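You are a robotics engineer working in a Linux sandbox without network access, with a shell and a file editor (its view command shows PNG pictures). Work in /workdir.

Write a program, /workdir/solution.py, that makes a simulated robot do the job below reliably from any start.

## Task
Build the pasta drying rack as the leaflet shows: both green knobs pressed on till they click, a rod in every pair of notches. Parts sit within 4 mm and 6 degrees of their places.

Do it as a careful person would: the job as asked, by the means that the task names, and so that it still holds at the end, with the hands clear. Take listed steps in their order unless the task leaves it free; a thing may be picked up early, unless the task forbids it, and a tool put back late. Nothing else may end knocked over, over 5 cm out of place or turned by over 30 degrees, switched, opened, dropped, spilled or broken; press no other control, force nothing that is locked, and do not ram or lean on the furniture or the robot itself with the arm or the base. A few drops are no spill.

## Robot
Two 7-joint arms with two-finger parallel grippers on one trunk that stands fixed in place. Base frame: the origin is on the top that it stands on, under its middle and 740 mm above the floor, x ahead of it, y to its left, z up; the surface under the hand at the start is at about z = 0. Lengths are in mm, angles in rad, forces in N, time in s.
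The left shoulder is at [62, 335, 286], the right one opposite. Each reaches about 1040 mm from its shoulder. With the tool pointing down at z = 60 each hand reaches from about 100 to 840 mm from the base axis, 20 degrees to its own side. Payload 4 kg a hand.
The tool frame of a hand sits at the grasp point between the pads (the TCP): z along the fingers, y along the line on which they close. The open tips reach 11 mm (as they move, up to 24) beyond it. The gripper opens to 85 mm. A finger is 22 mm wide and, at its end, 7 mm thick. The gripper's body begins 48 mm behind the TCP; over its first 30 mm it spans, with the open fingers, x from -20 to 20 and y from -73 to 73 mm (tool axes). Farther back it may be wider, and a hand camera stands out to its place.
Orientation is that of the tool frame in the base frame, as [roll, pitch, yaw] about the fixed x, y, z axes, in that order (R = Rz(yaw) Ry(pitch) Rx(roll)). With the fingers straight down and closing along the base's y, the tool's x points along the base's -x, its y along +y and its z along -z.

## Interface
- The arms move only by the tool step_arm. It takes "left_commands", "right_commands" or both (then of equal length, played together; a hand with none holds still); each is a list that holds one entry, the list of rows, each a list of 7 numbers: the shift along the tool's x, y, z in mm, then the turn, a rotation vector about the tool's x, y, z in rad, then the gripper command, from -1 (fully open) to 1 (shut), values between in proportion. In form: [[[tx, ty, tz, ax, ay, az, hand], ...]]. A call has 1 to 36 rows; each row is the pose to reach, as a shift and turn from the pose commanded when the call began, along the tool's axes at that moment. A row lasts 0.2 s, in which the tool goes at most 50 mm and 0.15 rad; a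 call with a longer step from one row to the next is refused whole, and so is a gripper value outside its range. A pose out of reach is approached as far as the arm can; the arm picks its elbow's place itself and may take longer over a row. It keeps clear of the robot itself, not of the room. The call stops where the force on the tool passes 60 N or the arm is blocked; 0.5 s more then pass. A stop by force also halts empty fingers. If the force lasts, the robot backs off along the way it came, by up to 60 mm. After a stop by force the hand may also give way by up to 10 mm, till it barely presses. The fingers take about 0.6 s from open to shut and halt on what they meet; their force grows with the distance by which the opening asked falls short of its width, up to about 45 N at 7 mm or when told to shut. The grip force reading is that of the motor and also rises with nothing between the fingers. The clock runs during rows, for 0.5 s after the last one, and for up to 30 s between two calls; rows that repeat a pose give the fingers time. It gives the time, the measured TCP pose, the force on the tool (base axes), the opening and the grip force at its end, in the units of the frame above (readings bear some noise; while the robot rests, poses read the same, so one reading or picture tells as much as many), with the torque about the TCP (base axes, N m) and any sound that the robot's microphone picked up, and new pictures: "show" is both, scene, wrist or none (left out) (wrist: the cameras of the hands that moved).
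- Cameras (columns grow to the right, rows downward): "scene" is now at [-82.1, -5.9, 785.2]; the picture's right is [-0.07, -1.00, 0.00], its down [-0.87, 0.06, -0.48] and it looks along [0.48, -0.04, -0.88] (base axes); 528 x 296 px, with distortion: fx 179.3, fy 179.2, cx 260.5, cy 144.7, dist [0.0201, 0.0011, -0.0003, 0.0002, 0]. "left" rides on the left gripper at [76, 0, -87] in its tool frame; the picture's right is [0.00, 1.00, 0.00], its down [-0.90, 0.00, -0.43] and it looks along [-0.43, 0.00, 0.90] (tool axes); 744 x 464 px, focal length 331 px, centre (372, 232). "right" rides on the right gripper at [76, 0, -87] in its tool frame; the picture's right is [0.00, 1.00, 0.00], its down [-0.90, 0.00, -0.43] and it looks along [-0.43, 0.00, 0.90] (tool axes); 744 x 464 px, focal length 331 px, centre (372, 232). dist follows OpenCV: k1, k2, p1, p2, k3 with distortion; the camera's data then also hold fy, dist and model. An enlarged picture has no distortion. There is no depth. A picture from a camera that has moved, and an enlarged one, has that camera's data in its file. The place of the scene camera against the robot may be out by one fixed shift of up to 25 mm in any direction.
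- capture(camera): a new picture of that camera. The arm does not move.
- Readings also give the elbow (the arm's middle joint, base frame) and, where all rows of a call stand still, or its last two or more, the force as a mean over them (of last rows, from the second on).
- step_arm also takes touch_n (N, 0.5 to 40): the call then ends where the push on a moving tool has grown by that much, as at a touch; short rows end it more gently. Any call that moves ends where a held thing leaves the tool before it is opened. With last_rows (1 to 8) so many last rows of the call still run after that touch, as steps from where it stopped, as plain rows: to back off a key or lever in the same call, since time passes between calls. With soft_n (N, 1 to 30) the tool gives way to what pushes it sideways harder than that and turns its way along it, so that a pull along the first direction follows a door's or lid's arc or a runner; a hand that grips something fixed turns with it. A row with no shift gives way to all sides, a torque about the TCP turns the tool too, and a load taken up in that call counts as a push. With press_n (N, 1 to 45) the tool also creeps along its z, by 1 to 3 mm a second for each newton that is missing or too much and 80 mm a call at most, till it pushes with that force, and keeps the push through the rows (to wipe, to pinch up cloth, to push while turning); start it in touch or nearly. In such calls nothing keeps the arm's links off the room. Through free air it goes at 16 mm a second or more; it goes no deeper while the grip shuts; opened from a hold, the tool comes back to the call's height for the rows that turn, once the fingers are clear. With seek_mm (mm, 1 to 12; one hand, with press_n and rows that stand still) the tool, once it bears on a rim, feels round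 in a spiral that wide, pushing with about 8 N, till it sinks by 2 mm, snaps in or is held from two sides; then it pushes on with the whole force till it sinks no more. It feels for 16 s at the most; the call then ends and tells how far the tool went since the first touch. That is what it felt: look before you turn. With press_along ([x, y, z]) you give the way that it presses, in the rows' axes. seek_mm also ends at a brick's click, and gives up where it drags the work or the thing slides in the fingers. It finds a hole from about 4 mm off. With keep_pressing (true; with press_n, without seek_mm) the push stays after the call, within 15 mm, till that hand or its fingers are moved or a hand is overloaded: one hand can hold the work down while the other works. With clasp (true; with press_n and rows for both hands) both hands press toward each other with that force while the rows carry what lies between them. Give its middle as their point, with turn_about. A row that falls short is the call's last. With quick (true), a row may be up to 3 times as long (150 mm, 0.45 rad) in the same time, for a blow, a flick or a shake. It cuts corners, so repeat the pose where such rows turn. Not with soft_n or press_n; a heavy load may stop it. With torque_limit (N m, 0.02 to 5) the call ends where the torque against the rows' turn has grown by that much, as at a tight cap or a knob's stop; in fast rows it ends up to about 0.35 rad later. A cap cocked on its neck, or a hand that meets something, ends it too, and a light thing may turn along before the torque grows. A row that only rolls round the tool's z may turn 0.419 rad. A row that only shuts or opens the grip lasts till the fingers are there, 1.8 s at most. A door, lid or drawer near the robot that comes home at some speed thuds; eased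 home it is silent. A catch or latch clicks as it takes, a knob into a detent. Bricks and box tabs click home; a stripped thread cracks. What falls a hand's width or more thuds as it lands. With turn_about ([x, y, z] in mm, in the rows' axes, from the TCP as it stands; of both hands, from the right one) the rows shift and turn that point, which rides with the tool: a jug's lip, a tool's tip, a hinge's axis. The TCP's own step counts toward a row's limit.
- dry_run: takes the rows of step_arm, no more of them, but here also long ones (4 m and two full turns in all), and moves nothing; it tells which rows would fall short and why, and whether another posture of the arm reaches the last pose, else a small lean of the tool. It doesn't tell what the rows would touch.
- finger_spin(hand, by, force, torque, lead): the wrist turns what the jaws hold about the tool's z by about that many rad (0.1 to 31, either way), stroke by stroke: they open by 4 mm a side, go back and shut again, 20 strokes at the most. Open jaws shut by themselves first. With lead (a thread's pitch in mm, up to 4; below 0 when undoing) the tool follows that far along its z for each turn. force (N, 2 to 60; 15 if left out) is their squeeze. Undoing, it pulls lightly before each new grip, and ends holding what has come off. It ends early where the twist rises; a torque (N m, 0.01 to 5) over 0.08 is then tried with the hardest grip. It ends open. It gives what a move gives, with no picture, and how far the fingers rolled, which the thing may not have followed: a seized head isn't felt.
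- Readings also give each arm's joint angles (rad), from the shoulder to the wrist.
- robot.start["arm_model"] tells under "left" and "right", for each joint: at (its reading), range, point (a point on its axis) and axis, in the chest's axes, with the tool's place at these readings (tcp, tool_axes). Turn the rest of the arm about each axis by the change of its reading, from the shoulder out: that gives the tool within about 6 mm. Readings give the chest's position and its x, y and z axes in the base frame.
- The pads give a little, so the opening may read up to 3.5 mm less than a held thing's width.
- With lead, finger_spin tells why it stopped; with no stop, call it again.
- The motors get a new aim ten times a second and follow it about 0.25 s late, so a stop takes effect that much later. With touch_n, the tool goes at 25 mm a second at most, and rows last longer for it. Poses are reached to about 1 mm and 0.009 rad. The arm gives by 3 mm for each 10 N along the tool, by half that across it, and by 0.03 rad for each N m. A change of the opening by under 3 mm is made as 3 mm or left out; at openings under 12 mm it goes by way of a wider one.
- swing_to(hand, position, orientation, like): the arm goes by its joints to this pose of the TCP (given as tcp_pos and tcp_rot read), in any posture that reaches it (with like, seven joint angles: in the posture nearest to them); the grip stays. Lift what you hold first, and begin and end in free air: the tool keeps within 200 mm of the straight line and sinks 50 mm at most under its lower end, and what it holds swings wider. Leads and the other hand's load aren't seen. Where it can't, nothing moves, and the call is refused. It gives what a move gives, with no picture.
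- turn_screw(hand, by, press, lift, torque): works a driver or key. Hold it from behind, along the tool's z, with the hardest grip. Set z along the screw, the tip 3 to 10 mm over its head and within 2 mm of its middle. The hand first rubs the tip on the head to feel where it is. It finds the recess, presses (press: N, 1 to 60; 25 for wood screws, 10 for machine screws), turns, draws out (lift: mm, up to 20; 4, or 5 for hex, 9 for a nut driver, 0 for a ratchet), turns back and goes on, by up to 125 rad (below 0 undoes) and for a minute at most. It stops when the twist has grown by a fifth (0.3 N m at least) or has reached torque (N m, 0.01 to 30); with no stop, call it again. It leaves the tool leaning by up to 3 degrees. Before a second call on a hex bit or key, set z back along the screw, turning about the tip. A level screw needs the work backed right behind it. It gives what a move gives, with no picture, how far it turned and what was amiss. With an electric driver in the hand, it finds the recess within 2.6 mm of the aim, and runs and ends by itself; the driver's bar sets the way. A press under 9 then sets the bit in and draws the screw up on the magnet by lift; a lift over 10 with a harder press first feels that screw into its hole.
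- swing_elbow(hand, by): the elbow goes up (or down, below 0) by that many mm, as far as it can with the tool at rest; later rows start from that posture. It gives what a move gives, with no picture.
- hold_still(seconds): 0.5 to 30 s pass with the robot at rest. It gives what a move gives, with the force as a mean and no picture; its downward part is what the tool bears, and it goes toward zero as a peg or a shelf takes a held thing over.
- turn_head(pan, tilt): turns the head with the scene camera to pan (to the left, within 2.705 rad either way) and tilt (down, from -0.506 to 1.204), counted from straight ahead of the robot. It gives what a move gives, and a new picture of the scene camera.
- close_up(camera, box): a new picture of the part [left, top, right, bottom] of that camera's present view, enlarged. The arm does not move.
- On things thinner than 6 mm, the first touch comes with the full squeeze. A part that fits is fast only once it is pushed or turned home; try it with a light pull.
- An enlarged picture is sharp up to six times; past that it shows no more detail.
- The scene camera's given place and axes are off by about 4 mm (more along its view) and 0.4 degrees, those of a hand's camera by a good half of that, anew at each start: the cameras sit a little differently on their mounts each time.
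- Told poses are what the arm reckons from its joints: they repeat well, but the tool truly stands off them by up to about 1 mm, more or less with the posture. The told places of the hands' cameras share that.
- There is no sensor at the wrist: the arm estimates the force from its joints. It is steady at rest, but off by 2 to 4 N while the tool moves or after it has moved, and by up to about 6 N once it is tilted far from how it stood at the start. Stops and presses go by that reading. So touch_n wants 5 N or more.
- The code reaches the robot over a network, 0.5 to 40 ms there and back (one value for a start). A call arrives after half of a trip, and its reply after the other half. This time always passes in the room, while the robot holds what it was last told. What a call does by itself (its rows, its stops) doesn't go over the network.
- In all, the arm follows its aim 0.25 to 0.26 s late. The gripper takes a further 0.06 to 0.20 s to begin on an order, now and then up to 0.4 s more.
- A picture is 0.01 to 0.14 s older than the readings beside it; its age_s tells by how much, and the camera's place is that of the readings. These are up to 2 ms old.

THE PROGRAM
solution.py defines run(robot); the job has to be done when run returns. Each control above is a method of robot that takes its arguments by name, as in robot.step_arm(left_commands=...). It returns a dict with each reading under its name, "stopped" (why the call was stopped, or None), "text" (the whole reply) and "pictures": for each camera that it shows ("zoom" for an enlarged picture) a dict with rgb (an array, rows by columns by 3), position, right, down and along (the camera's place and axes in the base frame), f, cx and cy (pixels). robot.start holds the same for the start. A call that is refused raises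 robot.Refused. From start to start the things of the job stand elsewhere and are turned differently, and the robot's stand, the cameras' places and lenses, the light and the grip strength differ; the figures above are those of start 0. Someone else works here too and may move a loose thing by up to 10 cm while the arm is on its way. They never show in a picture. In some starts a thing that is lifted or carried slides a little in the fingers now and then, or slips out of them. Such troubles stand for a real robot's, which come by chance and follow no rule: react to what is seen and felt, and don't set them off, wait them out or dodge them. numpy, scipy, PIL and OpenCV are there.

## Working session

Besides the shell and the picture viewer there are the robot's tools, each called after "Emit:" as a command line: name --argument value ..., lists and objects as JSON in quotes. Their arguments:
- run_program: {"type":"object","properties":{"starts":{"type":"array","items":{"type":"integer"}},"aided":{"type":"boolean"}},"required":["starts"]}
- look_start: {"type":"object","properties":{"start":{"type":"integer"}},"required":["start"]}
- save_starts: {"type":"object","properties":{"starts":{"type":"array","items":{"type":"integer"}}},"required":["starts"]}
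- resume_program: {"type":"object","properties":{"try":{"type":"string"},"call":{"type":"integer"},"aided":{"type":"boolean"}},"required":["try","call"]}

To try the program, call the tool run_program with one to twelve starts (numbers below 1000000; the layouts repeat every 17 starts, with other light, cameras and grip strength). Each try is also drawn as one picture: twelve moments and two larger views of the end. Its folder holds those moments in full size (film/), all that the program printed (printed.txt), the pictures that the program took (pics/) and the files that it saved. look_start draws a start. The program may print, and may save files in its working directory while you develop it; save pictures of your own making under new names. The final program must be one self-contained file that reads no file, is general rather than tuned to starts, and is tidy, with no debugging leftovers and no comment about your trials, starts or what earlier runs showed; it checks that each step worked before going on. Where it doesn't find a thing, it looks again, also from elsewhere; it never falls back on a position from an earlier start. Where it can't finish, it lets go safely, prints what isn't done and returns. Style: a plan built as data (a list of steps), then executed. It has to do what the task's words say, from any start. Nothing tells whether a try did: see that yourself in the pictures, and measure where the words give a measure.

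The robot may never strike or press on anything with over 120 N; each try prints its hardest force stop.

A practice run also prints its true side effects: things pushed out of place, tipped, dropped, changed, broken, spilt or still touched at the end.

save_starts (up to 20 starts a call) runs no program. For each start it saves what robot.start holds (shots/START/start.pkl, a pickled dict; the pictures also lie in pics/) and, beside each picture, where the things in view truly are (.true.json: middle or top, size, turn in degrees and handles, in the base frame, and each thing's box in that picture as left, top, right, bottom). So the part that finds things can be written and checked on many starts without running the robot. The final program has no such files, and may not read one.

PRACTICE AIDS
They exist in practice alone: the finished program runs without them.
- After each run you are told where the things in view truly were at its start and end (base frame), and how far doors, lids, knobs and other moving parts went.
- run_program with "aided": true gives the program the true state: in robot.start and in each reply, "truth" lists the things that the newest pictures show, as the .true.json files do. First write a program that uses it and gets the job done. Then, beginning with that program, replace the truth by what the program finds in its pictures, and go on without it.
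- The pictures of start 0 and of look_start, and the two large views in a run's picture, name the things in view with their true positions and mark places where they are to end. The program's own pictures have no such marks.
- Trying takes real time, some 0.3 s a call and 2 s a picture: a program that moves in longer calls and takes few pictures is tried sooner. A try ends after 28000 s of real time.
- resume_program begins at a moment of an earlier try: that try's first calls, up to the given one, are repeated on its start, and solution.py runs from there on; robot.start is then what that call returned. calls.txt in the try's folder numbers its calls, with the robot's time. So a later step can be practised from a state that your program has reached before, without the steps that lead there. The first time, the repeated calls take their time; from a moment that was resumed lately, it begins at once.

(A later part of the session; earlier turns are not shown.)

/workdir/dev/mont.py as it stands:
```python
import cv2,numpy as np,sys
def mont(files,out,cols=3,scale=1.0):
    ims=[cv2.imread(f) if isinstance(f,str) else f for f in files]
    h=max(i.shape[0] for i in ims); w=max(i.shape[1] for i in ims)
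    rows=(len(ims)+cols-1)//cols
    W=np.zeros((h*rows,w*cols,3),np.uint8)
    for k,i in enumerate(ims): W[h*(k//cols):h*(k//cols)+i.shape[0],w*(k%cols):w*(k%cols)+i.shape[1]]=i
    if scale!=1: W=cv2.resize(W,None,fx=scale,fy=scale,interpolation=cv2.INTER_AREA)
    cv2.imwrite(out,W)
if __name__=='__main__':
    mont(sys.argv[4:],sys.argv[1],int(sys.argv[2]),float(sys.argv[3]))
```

```bash
cd /workdir && for r in 53 55 57 58; do echo == $r; awk '/DROPPED rod/{p=1} p' runs/021_start$r/log.txt | grep "DROPPED\|sight rod\|examine rod\|TROUBLE\|STEP\|choice\|setdown" | sed -e 's/ \+/ /g' -e 's/\[ /[/g' -e 's/spread.*//' -e "s/\['_carry.*//" -e 's/tool \[.*setdown/setdown/' -e 's/ q \[.*//' | cut -c1-150 | head -48; done
```

```text
== 53
[895.3] DROPPED rod 4 [444.5 -233. 363.7] rpy[162.5 -16.9 11.3]
[897.0] TROUBLE Trouble('the part has slipped out') 
[971.2] sight rod [170.4 -305.5 24.6] rpy[-0. 1.1 85. ] sup 0.79 fill 0.96 found 1505 miss 430 len 1936
[971.2] sight rod [211.2 -301.6 25.6] rpy[-0. -0.4 84.4] sup 0.79 fill 0.96 found 1428 miss 415 len 1843
[971.2] sight rod [270. -217.5 13.7] rpy[-0. 0.5 174.3] sup 0.59 fill 0.67 found 1216 miss 832 len 2048
[971.2] sight rod [281.1 -398.9 12.4] rpy[0. 0. 174.4] sup 0.55 fill 0.71 found 1267 miss 1061 len 2328
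[971.2] STEP rod 4 cpu 158
[971.2] choice left cost 5.4 thing [270. -217. 14.] grasp (-50, 0) lean 0 setdown False
[993.3] fit examine rod [259.3 -215.2 12.8] rpy[-0. 0. 174.4] sup 0.61 fill 0.52 found 420 miss 283 len 702 #113 moved [10.9 -1.2 -0.8] rpy[0. -0.5 0.
[993.3] TROUBLE Trouble("the rod isn't where it was") 
[1070.7] sight rod [171.9 -297.7 26.4] rpy[0. 0.1 84.5] sup 0.80 fill 1.00 found 1540 miss 398 len 1938
[1070.7] sight rod [210.7 -301.6 24.6] rpy[0. -0.6 84.2] sup 0.79 fill 0.97 found 1447 miss 388 len 1835
[1070.7] sight rod [459.7 -230.3 13.1] rpy[0. 2.7 17.5] sup 0.57 fill 0.86 found 1147 miss 866 len 2013
[1070.7] STEP rod 4 cpu 172
[1070.7] choice right cost 5.9 thing [460. -230. 13.] grasp (-50, 0) lean 0 setdown False
[1097.0] fit examine rod [459.8 -230.5 14.5] rpy[0. 1.7 17.4] sup 0.91 fill 0.96 found 709 miss 81 len 790 #127 moved [0. -0.2 1.4] rpy[0. -0.9 -0.1] 
[1123.6] STEP rod 5 cpu 175
[1123.6] choice left cost 6.0 thing [211. -302. 25.] grasp (-50, 0) lean 0.0 setdown False
[1145.3] fit examine rod [211. -301.9 26.8] rpy[0. -0.2 84.5] sup 0.98 fill 0.95 found 758 miss 14 len 772 #134 moved [-0.2 -0.3 2.2] rpy[0. 0.5 0.3] 
[1172.7] STEP rod 6 cpu 178
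[1172.7] choice left cost 4.7 thing [172. -298. 26.] grasp (-50, 0) lean 0.0 setdown False
[1183.0] fit examine rod [171.4 -298.1 27.3] rpy[0. -0.1 84.4] sup 0.99 fill 1.00 found 777 miss 6 len 783 #141 moved [-0.5 0.4 0.9] rpy[0. -0.2 -0.1]
== 55
[912.4] DROPPED rod 4 [277.6 -75. 317.9] rpy[179. 1.2 79.7]
[914.6] TROUBLE Trouble('the part has slipped out') 
[1002.2] sight rod [312.8 -370.1 26.8] rpy[-0. 0.1 76.6] sup 0.98 fill 0.70 found 2122 miss 51 len 2174
[1002.2] sight rod [273.7 -360.8 26.8] rpy[0. -0.3 76.4] sup 0.93 fill 0.63 found 2059 miss 163 len 2222
[1002.2] sight rod [300. -274.6 15. ] rpy[0. 0.1 166.6] sup 0.64 fill 0.74 found 1334 miss 776 len 2111
[1002.2] sight rod [252.8 -447.7 12.3] rpy[-0. 0. 166.6] sup 0.55 fill 0.71 found 1291 miss 1028 len 2320
[1002.2] STEP rod 4 cpu 177
[1002.2] choice left cost 6.8 thing [274. -361. 27.] grasp (-50, 0) lean 0.0 setdown False
[1025.2] fit examine rod [274.2 -360.4 26.1] rpy[0. 0. 76.7] sup 1.00 fill 0.68 found 777 miss 0 len 777 #102 moved [0.6 -0.4 -0.6] rpy[0. 0.4 0.2] 
[1051.1] STEP rod 5 cpu 180
[1051.1] choice right cost 4.7 thing [313. -370. 27.] grasp (-50, 0) lean 0.0 setdown False
[1064.9] fit examine rod [313.1 -370.2 25.1] rpy[-0. 0. 76.6] sup 0.99 fill 0.85 found 751 miss 8 len 759 #109 moved [0. -0.3 -1.7] rpy[-0. -0. 0.] 
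[1092.3] STEP rod 6 cpu 183
[1092.3] choice right cost 5.0 thing [300. -275. 15.] grasp (-70, 0) lean 0 setdown False
[1101.2] fit examine rod [293.7 -273.7 17.9] rpy[0. 0.4 166.6] sup 0.64 fill 0.54 found 412 miss 244 len 656 #116 moved [6.3 0.5 2.9] rpy[-0. 0.2 -0. 
[1101.2] TROUBLE Trouble("the rod isn't where it was") 
[1182.1] sight rod [284.8 -455.6 12.2] rpy[-0. -0. 166.6] sup 0.56 fill 0.70 found 1307 miss 968 len 2275
[1182.1] STEP rod 6 cpu 195
[1182.1] choice right cost 6.0 thing [285. -456. 12.] grasp (-50, 0) lean 0 setdown False
[1203.5] fit examine rod [270.5 -451.4 12.4] rpy[0. -0.1 166.5] sup 0.56 fill 0.41 found 411 miss 309 len 720 #130 moved [14.9 -0.7 0.2] rpy[0. -0.1 -
[1203.5] TROUBLE Trouble("the rod isn't where it was") 
[1284.6] sight rod [270.4 -18.7 254. ] rpy[0.1 6.8 79.1] sup 0.84 fill 0.61 found 1531 miss 310 len 1841
[1284.6] sight rod [-73.6 -145. 249.8] rpy[-0.1 1.1 92. ] sup 0.69 fill 1.00 found 150 miss 71 len 220
[1284.6] STEP rod 4 cpu 211
[1284.6] choice left cost 5.8 thing [270. -19. 254.] grasp (-50, 0) lean 0.0 setdown False
[1305.3] fit examine rod [272.4 -20. 258.4] rpy[0.1 7. 79.2] sup 0.97 fill 0.56 found 731 miss 18 len 749 #144 moved [-1.4 -2.2 4.3] rpy[-0. 0.2 0.1] 
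[1336.0] STEP rod 6 cpu 214
[1336.0] choice right cost 3.1 thing [-74. -145. 250.] grasp (-50, 0) lean 0.0 setdown False
[1360.0] fit examine rod [-77.7 -125.1 249.3] rpy[-0.1 1. 90. ] sup 0.34 fill 0.00 found 233 miss 442 len 675 #151 moved [20.1 3.5 -0.1] rpy[0. -0.1 -
[1360.0] TROUBLE Trouble("the rod isn't where it was") 
[1517.2] sight rod [302. -274.3 13.4] rpy[0. -0. 166.5] sup 0.76 fill 0.75 found 1612 miss 533 len 2145
[1517.2] sight rod [267.7 -451.6 12.1] rpy[-0. 0. 166.6] sup 0.55 fill 0.71 found 1277 miss 1023 len 2300
[1517.2] STEP rod 4 cpu 250
[1517.2] choice left cost 7.6 thing [275. -10. 249.] grasp (-50, 0) lean 0.0 setdown False
[1542.8] fit examine rod [272.2 -19.3 257.9] rpy[-0.1 6.9 79.2] sup 0.88 fill 0.54 found 673 miss 82 len 755 #178 moved [-10. 0.7 9.4] rpy[-0. 6.6 -0.
[1567.4] STEP rod 6 cpu 253
[1567.4] choice right cost 5.1 thing [302. -274. 13.] grasp (-70, 0) lean 0 setdown False
[1580.8] fit examine rod [293.2 -271.9 12.6] rpy[0. -0.2 166.5] sup 0.63 fill 0.59 found 412 miss 252 len 664 #185 moved [9.2 -0.3 -0.8] rpy[0. -0.2 -
[1580.8] TROUBLE Trouble("the rod isn't where it was") 
[1731.4] sight rod [312.6 -277. 13.6] rpy[0. -0. 166.6] sup 0.76 fill 0.74 found 1589 miss 519 len 2108
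[1731.4] sight rod [267.7 -451.5 12.1] rpy[-0. 0. 166.6] sup 0.56 fill 0.65 found 1282 miss 992 len 2274
[1731.4] STEP rod 6 cpu 288
[1731.4] choice left cost 5.2 thing [313. -277. 14.] grasp (-50, 0) lean 0 setdown False
[1762.6] fit examine rod [323.9 -280.9 19.5] rpy[0. -0.1 166.6] sup 0.67 fill 0.47 found 483 miss 241 len 724 #212 moved [-11.9 1.1 5.9] rpy[0. -0.1 0
[1775.5] TROUBLE Trouble('the part has slipped out') 
[1850.4] sight rod [231. -41.5 22.8] rpy[0.1 6.9 154. ] sup 0.96 fill 0.99 found 1618 miss 73 len 1691
[1850.4] sight rod [299.4 -427.6 16.5] rpy[-0. 0. 13.9] sup 0.67 fill 0.59 found 1465 miss 725 len 2191
[1850.4] sight rod [252.5 -254.8 31.8] rpy[-0. -0. 14.] sup 0.67 fill 0.75 found 1252 miss 607 len 1859
== 57
[749.9] DROPPED rod 1 [383.5 -253.2 266.2] rpy[-180. 1.1 -72.4]
[751.4] TROUBLE Trouble('the part has slipped out') 
[831.9] sight rod [327. -304.4 27.2] rpy[-0. 0.5 82.1] sup 0.91 fill 0.80 found 1977 miss 196 len 2174
[831.9] sight rod [288.1 -294.1 28.9] rpy[-0. 0.6 82.1] sup 0.88 fill 0.66 found 1924 miss 270 len 2194
[831.9] sight rod [365.3 -309.7 25.1] rpy[0. -0.5 82.1] sup 0.83 fill 0.96 found 1806 miss 378 len 2184
[831.9] sight rod [395.3 -237.9 25.1] rpy[0. -3.6 88.1] sup 0.79 fill 1.00 found 1700 miss 461 len 2161
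[831.9] sight rod [247.8 -288.8 25.3] rpy[-0. 0.2 82.1] sup 0.77 fill 0.95 found 1709 miss 486 len 2195
[831.9] sight rod [209.9 -285.1 29.6] rpy[-0. 0.5 82.3] sup 0.81 fill 0.98 found 1599 miss 370 len 1969
[831.9] STEP rod 1 cpu 132
[831.9] choice left cost 6.0 thing [327. -304. 27.] grasp (-50, 0) lean 0.0 setdown False
[861.2] fit examine rod [327.5 -300.8 28. ] rpy[-0. 0. 82.1] sup 0.98 fill 0.97 found 768 miss 20 len 788 #97 moved [3.5 0.1 0.8] rpy[-0. -0.5 0. ] 
[891.1] STEP rod 2 cpu 138
[891.1] choice left cost 5.3 thing [288. -294. 29.] grasp (-50, 0) lean 0.0 setdown False
[901.7] fit examine rod [287.8 -295.2 26.8] rpy[-0. 0. 82.1] sup 0.98 fill 0.88 found 751 miss 20 len 772 #104 moved [-1.1 0.1 -2.1] rpy[-0. -0.5 0.1]
[936.3] STEP rod 3 cpu 143
[936.3] choice left cost 6.1 thing [248. -289. 25.] grasp (-50, 0) lean 0.0 setdown False
[950.8] fit examine rod [248.2 -289.7 27. ] rpy[-0. -0.2 82.1] sup 0.99 fill 0.98 found 748 miss 5 len 753 #112 moved [-0.9 -0.4 1.7] rpy[0. -0.4 -0. 
[967.5] DROPPED rod 3 [283. 111.3 312.9] rpy[179.2 0.9 -9. ]
[969.0] TROUBLE Trouble('the part has slipped out') 
[1045.5] sight rod [209.4 -283.6 27.9] rpy[-0. 0.5 82.3] sup 0.88 fill 0.99 found 1757 miss 227 len 1984
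[1045.5] sight rod [365.3 -311.1 26.1] rpy[-0. 0.1 82.3] sup 0.82 fill 0.94 found 1776 miss 390 len 2166
[1045.5] sight rod [395.9 -238.8 28.4] rpy[0. -2.8 88.4] sup 0.79 fill 0.98 found 1641 miss 442 len 2083
[1045.5] sight rod [-73.4 -132.5 249.9] rpy[-0. 0.7 91.3] sup 0.72 fill 0.99 found 166 miss 66 len 233
[1045.5] STEP rod 3 cpu 161
[1045.5] choice right cost 4.3 thing [-73. -133. 250.] grasp (-50, 0) lean 0.0 setdown False
[1080.3] fit examine rod [-68. -112.9 249.2] rpy[-0. 0.4 90.1] sup 0.31 fill 0.00 found 234 miss 484 len 718 #128 moved [19.5 -5.8 -0.4] rpy[0. -0.3 -
[1080.3] TROUBLE Trouble("the rod isn't where it was") 
[1168.9] sight rod [208.4 -283.5 26. ] rpy[-0. 0.7 82.5] sup 0.89 fill 0.94 found 1765 miss 222 len 1987
[1168.9] sight rod [365.9 -305.3 25. ] rpy[0. -0.4 82.2] sup 0.83 fill 0.96 found 1790 miss 392 len 2183
[1168.9] sight rod [395.4 -239. 24.4] rpy[0. -5.2 88. ] sup 0.77 fill 1.00 found 1641 miss 506 len 2147
[1238.7] sight rod [366.3 -305.6 26.8] rpy[-0. 0.2 82.3] sup 0.88 fill 0.98 found 1960 miss 283 len 2243
[1238.7] sight rod [209.3 -283.4 27.6] rpy[-0. 0.3 82.1] sup 0.88 fill 0.98 found 1905 miss 261 len 2167
[1238.7] sight rod [395.4 -239.1 24.9] rpy[0. -4.4 88. ] sup 0.83 fill 1.00 found 1778 miss 375 len 2154
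[1238.7] STEP rod 3 cpu 208
[1238.7] choice left cost 5.1 thing [209. -283. 28.] grasp (-50, 0) lean 0.0 setdown False
[1278.8] fit examine rod [208.3 -284.3 26.5] rpy[-0. -0.1 82.1] sup 0.98 fill 1.00 found 770 miss 15 len 785 #155 moved [-1. 0.9 -1. ] rpy[-0. -0.3 -0
[1307.5] STEP rod 4 cpu 211
[1307.5] choice right cost 7.4 thing [366. -306. 27.] grasp (-70, 0) lean 0 setdown False
[1321.7] fit examine rod [366.6 -305.1 27.3] rpy[-0. 0.3 82.4] sup 0.97 fill 1.00 found 708 miss 27 len 735 #162 moved [0.5 -0.3 0.5] rpy[-0. 0.1 0.1]
[1352.8] STEP rod 5 cpu 214
[1352.8] choice right cost 5.0 thing [395. -239. 25.] grasp (-50, 0) lean 0 setdown False
[1365.2] fit examine rod [395.8 -238.2 25.3] rpy[0. -4.3 88. ] sup 0.98 fill 1.00 found 771 miss 18 len 789 #169 moved [0.9 -0.4 0.4] rpy[-0. 0. -0.] 
[1395.9] STEP rod 6 cpu 217
[1395.9] TROUBLE Trouble('no rod is seen') 
[1481.8] sight rod [332.5 -210. 13.4] rpy[0. -0.1 172.1] sup 0.62 fill 0.71 found 1419 miss 858 len 2277
[1481.8] STEP rod 3 cpu 230
[1481.8] choice right cost 7.7 thing [336. 119. 250.] grasp (-50, 0) lean 0 setdown False
[1510.7] fit examine rod [336.6 119.4 248.6] rpy[-0.2 -2.4 171. ] sup 0.97 fill 1.00 found 758 miss 23 len 781 #189 moved [-0.1 -0.4 -0.9] rpy[0. 0. 0
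== 58
[547.0] DROPPED rod 3 [168.9 107.6 322.7] rpy[-179.9 -0.2 -2. ]
[548.5] TROUBLE Trouble('the part has slipped out') 
[635.1] sight rod [312.4 -332. 27.4] rpy[0. -0.2 70.8] sup 0.93 fill 0.79 found 1991 miss 146 len 2137
[635.1] sight rod [273.7 -320.7 28.4] rpy[0. -0.2 70.8] sup 0.85 fill 0.63 found 1824 miss 345 len 2170
[635.1] sight rod [236.3 -305.9 25.4] rpy[-0. 0.2 71. ] sup 0.68 fill 0.95 found 1380 miss 646 len 2027
[635.1] sight rod [332.6 -244.1 12.5] rpy[-0. 0. 161.] sup 0.56 fill 0.70 found 1307 miss 1016 len 2323
[635.1] STEP rod 3 cpu 96
[635.1] choice left cost 5.9 thing [274. -321. 28.] grasp (-50, 0) lean 0.0 setdown False
[662.5] fit examine rod [273.6 -318.9 26.2] rpy[-0. 0.2 71. ] sup 0.99 fill 0.84 found 790 miss 13 len 803 #75 moved [1.7 0.7 -2.2] rpy[-0. 0.3 0.2] 
[691.8] STEP rod 4 cpu 101
[691.8] choice left cost 3.4 thing [236. -306. 25.] grasp (-50, 0) lean 0.0 setdown False
[701.6] fit examine rod [236.5 -306.2 26.9] rpy[-0. -0.2 70.9] sup 0.99 fill 0.99 found 774 miss 5 len 779 #82 moved [-0.2 -0.3 1.5] rpy[0. -0.3 -0.1]
[712.9] DROPPED rod 4 [378.7 -244.3 284.2] rpy[172.7 -3.9 15.2]
[714.6] TROUBLE Trouble('the part has slipped out') 
[791.6] sight rod [242.5 -93.6 6.8] rpy[-0. 0.1 20.8] sup 0.96 fill 0.99 found 2047 miss 93 len 2140
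[791.6] sight rod [312.9 -332.6 26.3] rpy[0. -0.2 70.8] sup 0.85 fill 0.79 found 1822 miss 345 len 2166
[791.6] sight rod [333.6 -244.4 12.8] rpy[-0. 0.1 160.9] sup 0.62 fill 0.68 found 1445 miss 877 len 2322
[791.6] STEP rod 4 cpu 120
[791.6] TROUBLE Trouble('no rod can be taken') 
[883.2] sight rod [241.8 -93.7 6.3] rpy[0. 0.2 20.8] sup 0.95 fill 0.99 found 2038 miss 101 len 2139
[883.2] sight rod [313. -332.2 26.7] rpy[-0. 0.1 70.8] sup 0.89 fill 0.79 found 1912 miss 255 len 2167
[883.2] sight rod [333.5 -244.3 12.6] rpy[-0. 0.1 160.9] sup 0.63 fill 0.70 found 1455 miss 853 len 2308
[883.2] STEP rod 4 cpu 137
[883.2] TROUBLE Trouble('no rod can be taken') 
[977.7] sight rod [242.6 -93.4 6.6] rpy[-0. 0.2 20.8] sup 0.95 fill 1.00 found 2007 miss 121 len 2128
[977.7] sight rod [313.1 -332. 27.1] rpy[0. -0.1 70.8] sup 0.86 fill 0.78 found 1833 miss 332 len 2165
[977.7] sight rod [333.6 -244.3 13. ] rpy[-0. -0.1 160.9] sup 0.63 fill 0.69 found 1470 miss 836 len 2306
[977.7] STEP rod 4 cpu 150
[977.7] TROUBLE Trouble('no rod can be taken') 
[1063.5] sight rod [243. -93.5 7.2] rpy[-0. 0.1 20.8] sup 0.96 fill 1.00 found 2064 miss 80 len 2145
[1063.5] sight rod [313. -332.6 26.4] rpy[0. -0.1 70.9] sup 0.85 fill 0.80 found 1839 miss 330 len 2168
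[1063.5] sight rod [334.5 -244.8 12.5] rpy[-0. 0.1 160.8] sup 0.61 fill 0.69 found 1436 miss 885 len 2321
[1063.5] STEP rod 4 cpu 162
[1063.5] TROUBLE Trouble('no rod can be taken') 
[1150.0] sight rod [242.8 -93.4 6.6] rpy[-0. 0.2 20.8] sup 0.95 fill 1.00 found 2042 miss 106 len 2148
[1150.0] sight rod [313.1 -332. 26.8] rpy[-0. 0.5 71. ] sup 0.83 fill 0.76 found 1768 miss 397 len 2166
[1150.0] sight rod [333.3 -244.5 12.6] rpy[-0. 0.1 160.9] sup 0.62 fill 0.69 found 1443 miss 871 len 2314
[1150.0] STEP rod 4 cpu 174
[1150.0] TROUBLE Trouble('no rod can be taken') 
[1235.7] sight rod [241.4 -93.8 6.3] rpy[0. 0.2 20.8] sup 0.95 fill 0.99 found 2011 miss 114 len 2125
[1235.7] sight rod [313. -332.6 26.8] rpy[0. -0.1 70.9] sup 0.87 fill 0.80 found 1864 miss 299 len 2163
[1235.7] sight rod [334.8 -244.7 12.8] rpy[-0. 0.1 160.9] sup 0.65 fill 0.68 found 1526 miss 800 len 2326
[1235.7] STEP rod 4 cpu 191
[1235.7] TROUBLE Trouble('no rod can be taken') 
[1329.2] sight rod [242.8 -93.3 6.4] rpy[0. 0.2 20.8] sup 0.96 fill 1.00 found 2035 miss 101 len 2136
[1329.2] sight rod [313.1 -332.6 26.7] rpy[-0. 0.1 70.9] sup 0.89 fill 0.81 found 1908 miss 263 len 2171
[1329.2] sight rod [334.5 -244.7 12.9] rpy[-0. 0.1 160.8] sup 0.65 fill 0.68 found 1512 miss 805 len 2317
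[1329.2] STEP rod 4 cpu 206
```

```bash
cd /workdir && sed -n '1,12p' runs/021_start57/calls.txt; ls runs/021_start57/pics | head -12; cat runs/021_start57/pics/005_left.json 2>/dev/null | head -c 600; sed -n '30,60p' dev/lib.py
```

```text
1 5.0 s step_arm
2 7.5 s step_arm
3 10.7 s step_arm
4 11.7 s hold_still
5 11.7 s capture
6 16.4 s step_arm
7 17.4 s hold_still
8 17.4 s capture
9 19.8 s step_arm
10 20.8 s hold_still
11 20.8 s capture
12 23.9 s step_arm
000_left.json
000_left.png
000_right.json
000_right.png
000_scene.json
000_scene.png
007_right.json
007_right.png
011_right.json
011_right.png
014_right.json
014_right.png
    if run not in _PICS: _PICS[run]=[(f[:-5]+'.png',json.load(open(f))) for f in sorted(glob.glob(d+'/pics/*.json')) if 'true' not in f]
    name,kind,p0,p1,slim,others=pickle.load(open(f'{d}/o{n:03d}.pkl','rb')); views=[]
    for s in slim:
        if 'file' in s: f=s['file']
        else: f=[f for f,j in _PICS[run] if np.allclose(j['position'],s['told'][:3,3],atol=0.01) and abs(j['f']-s['focal'])<0.01 and abs(j['cx']-0.5-s['centre'][0])<0.01 and abs(j['cy']-0.5-s['centre'][1])<0.01 and np.allclose(j['right'],s['told'][:3,0],atol=2e-4)][0]
        v=View(loadpic(f),s.get('width',24.5),Camera(*s['source'])); v.table=s['table']; v.load=[Thing(k,p) for k,p in s['load']]; v.file=f; views.append(v)
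    return name,kind,p0,p1,views,[Thing(k,p) for k,p in others]
```

```bash
cd /workdir && wc -l src/*.py && cat src/a_geometry.py src/b_shapes.py
```

```text
   82 src/a_geometry.py
  235 src/b_shapes.py
   88 src/c_kinematics.py
  328 src/d_vision.py
  178 src/e_search.py
  145 src/f_hand.py
  217 src/g_motion.py
  140 src/h_plan.py
  168 src/i_workshop.py
  392 src/j_builder.py
   39 src/z_run.py
 2012 total
import itertools
from contextlib import suppress
from dataclasses import dataclass, field, replace

import cv2
import numpy as np
from scipy.sparse.csgraph import dijkstra
from scipy.spatial import ConvexHull
from scipy.spatial.distance import cdist
from scipy.spatial.transform import Rotation

# ----------------------------------------------------------------------------
# Poses (4 x 4 matrices; mm and rad)
# ----------------------------------------------------------------------------

HANDS = ("left", "right")
X, Y, Z = np.eye(3)


def pose(position=(0, 0, 0), turn=(0, 0, 0)):
    """A pose from a position and a rotation vector or rotation matrix."""
    out = np.eye(4)
    turn = np.asarray(turn, float)
    out[:3, :3] = turn if turn.ndim == 2 else cv2.Rodrigues(turn)[0]
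    out[:3, 3] = position
    return out


def shift(x=0.0, y=0.0, z=0.0):
    return pose((x, y, z))


def spin(axis, angle):
    return pose(turn=axis * angle)


def inverse(a):
    return pose(-a[:3, :3].T @ a[:3, 3], a[:3, :3].T)


def apply(a, points):
    return np.asarray(points, float) @ a[:3, :3].T + a[:3, 3]


def turn_of(a):
    return Rotation.from_matrix(a[:3, :3]).as_rotvec()


def yaw_of(a):
    return float(np.arctan2(a[1, 0], a[0, 0]))


def gap(a, b):
    """The distance and the angle between two poses."""
    d = inverse(a) @ b
    return float(np.linalg.norm(d[:3, 3])), float(np.linalg.norm(turn_of(d)))


def blend(a, b, share):
    d = inverse(a) @ b
    return a @ pose(d[:3, 3] * share, turn_of(d) * share)


def unit(v):
    v = np.asarray(v, float)
    return v / np.maximum(np.linalg.norm(v, axis=-1, keepdims=True), 1e-9)


def wrap(angle):
    return (angle + np.pi) % (2 * np.pi) - np.pi


TOOL_DOWN = pose(turn=np.diag([-1.0, 1.0, -1.0]))


def tool_down(position, heading, lean=0.0):
    """The tool pointing down, its camera toward the heading, the fingers leaning toward the camera's side."""
    return shift(*position) @ spin(Z, heading + np.pi) @ TOOL_DOWN @ spin(Y, lean)


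class Trouble(Exception):
    """Something did not go as planned."""
# ----------------------------------------------------------------------------
# The kit: sizes of the parts and their shapes
# ----------------------------------------------------------------------------

SLAB_TOP, SOCKET_TOP, POST_SPAN = 22.0, 52.0, 105.0
SHOULDER, TENON_TOP, PIN_TOP = 200.0, 225.5, 249.3
ARM_HEIGHT, NOTCH_FLOOR, BAR_HEIGHT, KNOB_HEIGHT = 26.0, 16.0, 12.0, 26.0
NOTCHES = (-110.0, -75.0, -40.0, 40.0, 75.0, 110.0)
ROD_RADIUS, BOARD_TOP = 6.0, 8.0
KNOB_TILT = 1.42  # of a knob that lies on its side


def corners_of(low, high):
    return np.array(list(itertools.product(*zip(low, high))), float)


def box_distance(points, low, high):
    x, y, z = (np.abs(points - (low + high) / 2) - (high - low) / 2).T
    outside = np.sqrt(np.maximum(x, 0) ** 2 + np.maximum(y, 0) ** 2 + np.maximum(z, 0) ** 2)
    return outside + np.minimum(np.maximum(np.maximum(x, y), z), 0)


class Shape:
    """A thing in its own frame: convex pieces, and the sharp edges by which it is recognised."""

    def __init__(self, colour=None):
        self.colour = colour
        self.hulls = []
        self.planes = []
        self.boxes = np.zeros((0, 2, 3))
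        self.edges = np.zeros((0, 2, 3))
        self.rounds = []
        self.parts = [self]

    def joined(self, other):
        """A shape of two materials."""
        both = Shape()
        both.parts, both.boxes = [self, other], np.r_[self.boxes, other.boxes]
        both.hulls, both.planes = self.hulls + other.hulls, self.planes + other.planes
        return both

    def piece(self, vertices):
        vertices = np.asarray(vertices, float)
        self.hulls.append(vertices)
        self.planes.append(np.unique(np.round(ConvexHull(vertices).equations, 4), axis=0))
        self.boxes = np.r_[self.boxes, [[vertices.min(axis=0), vertices.max(axis=0)]]]
        return self

    def loop(self, points):
        points = np.asarray(points, float)
        self.edges = np.r_[self.edges, np.stack([points, np.roll(points, -1, axis=0)], axis=1)]
        return self

    def line(self, start, end):
        self.edges = np.r_[self.edges, [[start, end]]]
        return self

    def block(self, low, high, edges=True):
        corners = corners_of(low, high)
        for i, j in itertools.combinations(range(8), 2):
            if edges and i ^ j in (1, 2, 4):
                self.line(corners[i], corners[j])
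        return self.piece(corners)

    def square(self, x, z, side, y=0.0):
        return self.loop([(x + a * side / 2, y + b * side / 2, z) for a, b in ((1, 1), (-1, 1), (-1, -1), (1, -1))])

    def circle(self, x, z, radius):
        return self.loop(self._rings([(radius, z)], 16) + [x, 0, 0])

    def lathe(self, profile, frame=np.eye(4)):
        """A convex piece turned about the frame's z, from (radius, height) pairs."""
        self.rounds.append(apply(frame, self._rings(profile, 48)))
        return self.piece(apply(frame, self._rings(profile, 20)))

    def slab(self, low, high, radius):
        """A block with rounded edges, of whose outline only the upper edges count: its sides lie in shadow."""
        bulge = radius * unit([v for v in itertools.product((-1, -0.41, 0, 0.41, 1), repeat=3) if np.abs(v).max() == 1])
        surface = (corners_of(np.add(low, radius), np.subtract(high, radius))[:, None] + bulge).reshape(-1, 3)
        self.rounds.append(surface[surface[:, 2] > high[2] - 1.01 * radius])
        self.piece(corners_of(low, high))
        self.planes[-1] = np.array([[*n, 0.15 - (surface @ n).max()] for n in unit(
            [v for v in itertools.product((-1, 0, 1), repeat=3) if any(v)])])
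        return self

    @staticmethod
    def _rings(profile, count):
        angles = np.arange(count) * 2 * np.pi / count
        return np.array([(r * np.cos(a), r * np.sin(a), z) for r, z in profile for a in angles])

    @property
    def bounds(self):
        return self.boxes[:, 0].min(axis=0), self.boxes[:, 1].max(axis=0)

    def blocks(self, starts, end, grow=0.0):
        """Whether the segments from the starts to the end pass through the shape, grown by that much."""
        hit = np.zeros(len(starts), bool)
        for planes in self.planes:
            near = starts @ planes[:, :3].T + planes[:, 3] - grow
            far = planes[:, :3] @ end + planes[:, 3] - grow
            with np.errstate(divide="ignore", invalid="ignore"):
                share = near / (near - far)
            enter = np.where(near > 0, np.where(far < 0, share, 2.0), 0.0).max(axis=1)
            leave = np.where((near <= 0) & (far > 0), share, 1.0).min(axis=1)
            hit |= enter < leave
        return hit

    def distance(self, points):
        """The signed distance from the points to the boxes round the pieces."""
        distance = box_distance(points, *self.bounds)
        near = np.flatnonzero(distance < 90)
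        if len(self.boxes) > 1 and len(near):
            distance[near] = np.min([box_distance(points[near], *box) for box in self.boxes], axis=0)
        return distance


def base_shape():
    sockets = Shape("brass")
    for x in (-POST_SPAN, POST_SPAN):
        for side in (-1, 1):
            sockets.block((x + side * 12.7, -16, SLAB_TOP), (x + side * 16, 16, SOCKET_TOP), edges=False)
            sockets.block((x - 16, side * 12.7, SLAB_TOP), (x + 16, side * 16, SOCKET_TOP), edges=False)
            for other in (-1, 1):
                sockets.line((x + side * 16, other * 16, SLAB_TOP), (x + side * 16, other * 16, SOCKET_TOP))
        for z, side in ((SOCKET_TOP, 32.1), (SOCKET_TOP, 25.6), (SLAB_TOP, 32.1)):
            sockets.square(x, z, side)
    return Shape("marble").slab((-135, -65, 0), (135, 65, SLAB_TOP), 2.5).joined(sockets)


def post_shape():
    wood = Shape("walnut").block((-12, -12, 1.5), (12, 12, SHOULDER)).block((-6, -6, SHOULDER), (6, 6, TENON_TOP - 1.5))
    for half, z, narrow_z in ((12, 1.5, 0), (6, TENON_TOP - 1.5, TENON_TOP)):
        wood.piece(np.r_[corners_of((-half, -half, z), (half, half, z)),
                         corners_of((1.5 - half, 1.5 - half, narrow_z), (half - 1.5, half - 1.5, narrow_z))])
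        wood.square(0, narrow_z, 2 * half - 3)
    pin = Shape("brass").lathe([(4, TENON_TOP), (4, PIN_TOP - 0.8), (3.2, PIN_TOP)])
    return wood.joined(pin.circle(0, PIN_TOP - 0.8, 4).circle(0, PIN_TOP, 3.2))


def arm_shape():
    shape = Shape("walnut").block((-128, -11, 0), (128, 11, NOTCH_FLOOR), edges=False)
    profile = [(-128, 0), (-128, ARM_HEIGHT)]
    for x in NOTCHES:
        flank = [(7.9, ARM_HEIGHT), (6.4, ARM_HEIGHT - 2.2), (6.4, NOTCH_FLOOR)]
        profile += [(x - dx, z) for dx, z in flank] + [(x + dx, z) for dx, z in flank[::-1]]
    profile += [(128, ARM_HEIGHT), (128, 0)]
    for y in (-11, 11):
        shape.loop([(x, y, z) for x, z in profile])
    for x, z in profile:
        if z != ARM_HEIGHT - 2.2:
            shape.line((x, -11, z), (x, 11, z))
    for tooth in [profile[:5]] + [profile[k:k + 6] for k in range(5, 35, 6)] + [profile[-5:]]:
        shape.piece([(x, y, z) for x, z in tooth for y in (-11, 11)])
    return shape.square(0, ARM_HEIGHT, 13.2).square(0, 0, 13.2)


def bar_shape():
    shape = Shape("walnut").block((-120, -11, 0), (120, 11, BAR_HEIGHT))
    for x, z in itertools.product((-POST_SPAN, POST_SPAN), (0, BAR_HEIGHT)):
        shape.circle(x, z, 4.75)
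    return shape


def knob_shape():
    head = [(8.5 + 4 * np.cos(a), middle + side * 4 * np.sin(a))
            for middle, side in ((17, -1), (KNOB_HEIGHT - 4, 1)) for a in np.linspace(0, np.pi / 2, 5)]
    return Shape("green").lathe([(8.5, 0), (9, 0.5), (9, 13)]).lathe(head).circle(0, 0, 4.3)


def rod_shape():
    return Shape("beech").lathe([(5, -135), (ROD_RADIUS, -134), (ROD_RADIUS, 134), (5, 135)], spin(Y, np.pi / 2))


def fingertip(width):
    """How far the finger tips reach beyond the TCP at this opening."""
    return 24.0 + 57.15 * (np.sqrt(1 - (width / 114.3 - 0.103) ** 2) - 0.9947)


def gripper_shape(width):
    """The fingers and the palm in the tool frame, as far as they can hide things from the camera."""
    shape, half, tip = Shape(), width / 2, fingertip(width)
    for side in (-1, 1):
        outlines = [
            (11, [(half, tip), (half + 7, tip), (half + 7, tip - 38), (half, tip - 38)]),
            (8, [(half + 7, tip - 6), (half + 14, tip - 6), (half + 14, tip - 46), (half + 7, tip - 46)]),
            (15, [(half + 8, tip - 40), (half + 32, tip - 43), (73, -72), (45, -85)]),
            (20, [(half, tip - 39), (half + 14, tip - 44), (22, -85), (6, -85)]),
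        ]
        for depth, outline in outlines:
            shape.piece([(x, side * y, z) for y, z in outline for x in (-depth, depth)])
    return shape.block((-20, -24, -90), (20, 24, -48), edges=False)


SHAPES = {"base": base_shape(), "post": post_shape(), "arm": arm_shape(), "bar": bar_shape(),
          "knob": knob_shape(), "rod": rod_shape(),
          "leaflet": Shape("marble").block((-210, 0, -2), (210, 305, 0)),
          "holder": Shape().block((-19, -19, 0), (19, 19, 18)),
          "unseen": Shape().block((170, -1000, 0), (1000, 1000, 275)),
          "wall": Shape().block((690, -1500, 0), (1500, 1500, 1500))}


@dataclass(eq=False)
class Thing:
    """A thing and where it is believed to be."""
    kind: str
    pose: np.ndarray

    @property
    def shape(self):
        return SHAPES[self.kind]

    @property
    def middle(self):
        return apply(self.pose, np.mean(self.shape.bounds, axis=0))

    @property
    def axis(self):
        """The direction of its greatest length."""
        return self.pose[:3, np.ptp(self.shape.bounds, axis=0).argmax()]

    @property
    def is_long(self):
        return np.ptp(self.shape.bounds, axis=0).max() > 100

    @property
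    def is_lying(self):
        return self.is_long and abs(self.axis[2]) < 0.7

    @property
    def heading(self):
        return float(np.arctan2(self.axis[1], self.axis[0]))

    @property
    def bottom(self):
        return apply(self.pose, np.concatenate(self.shape.hulls))[:, 2].min()
```

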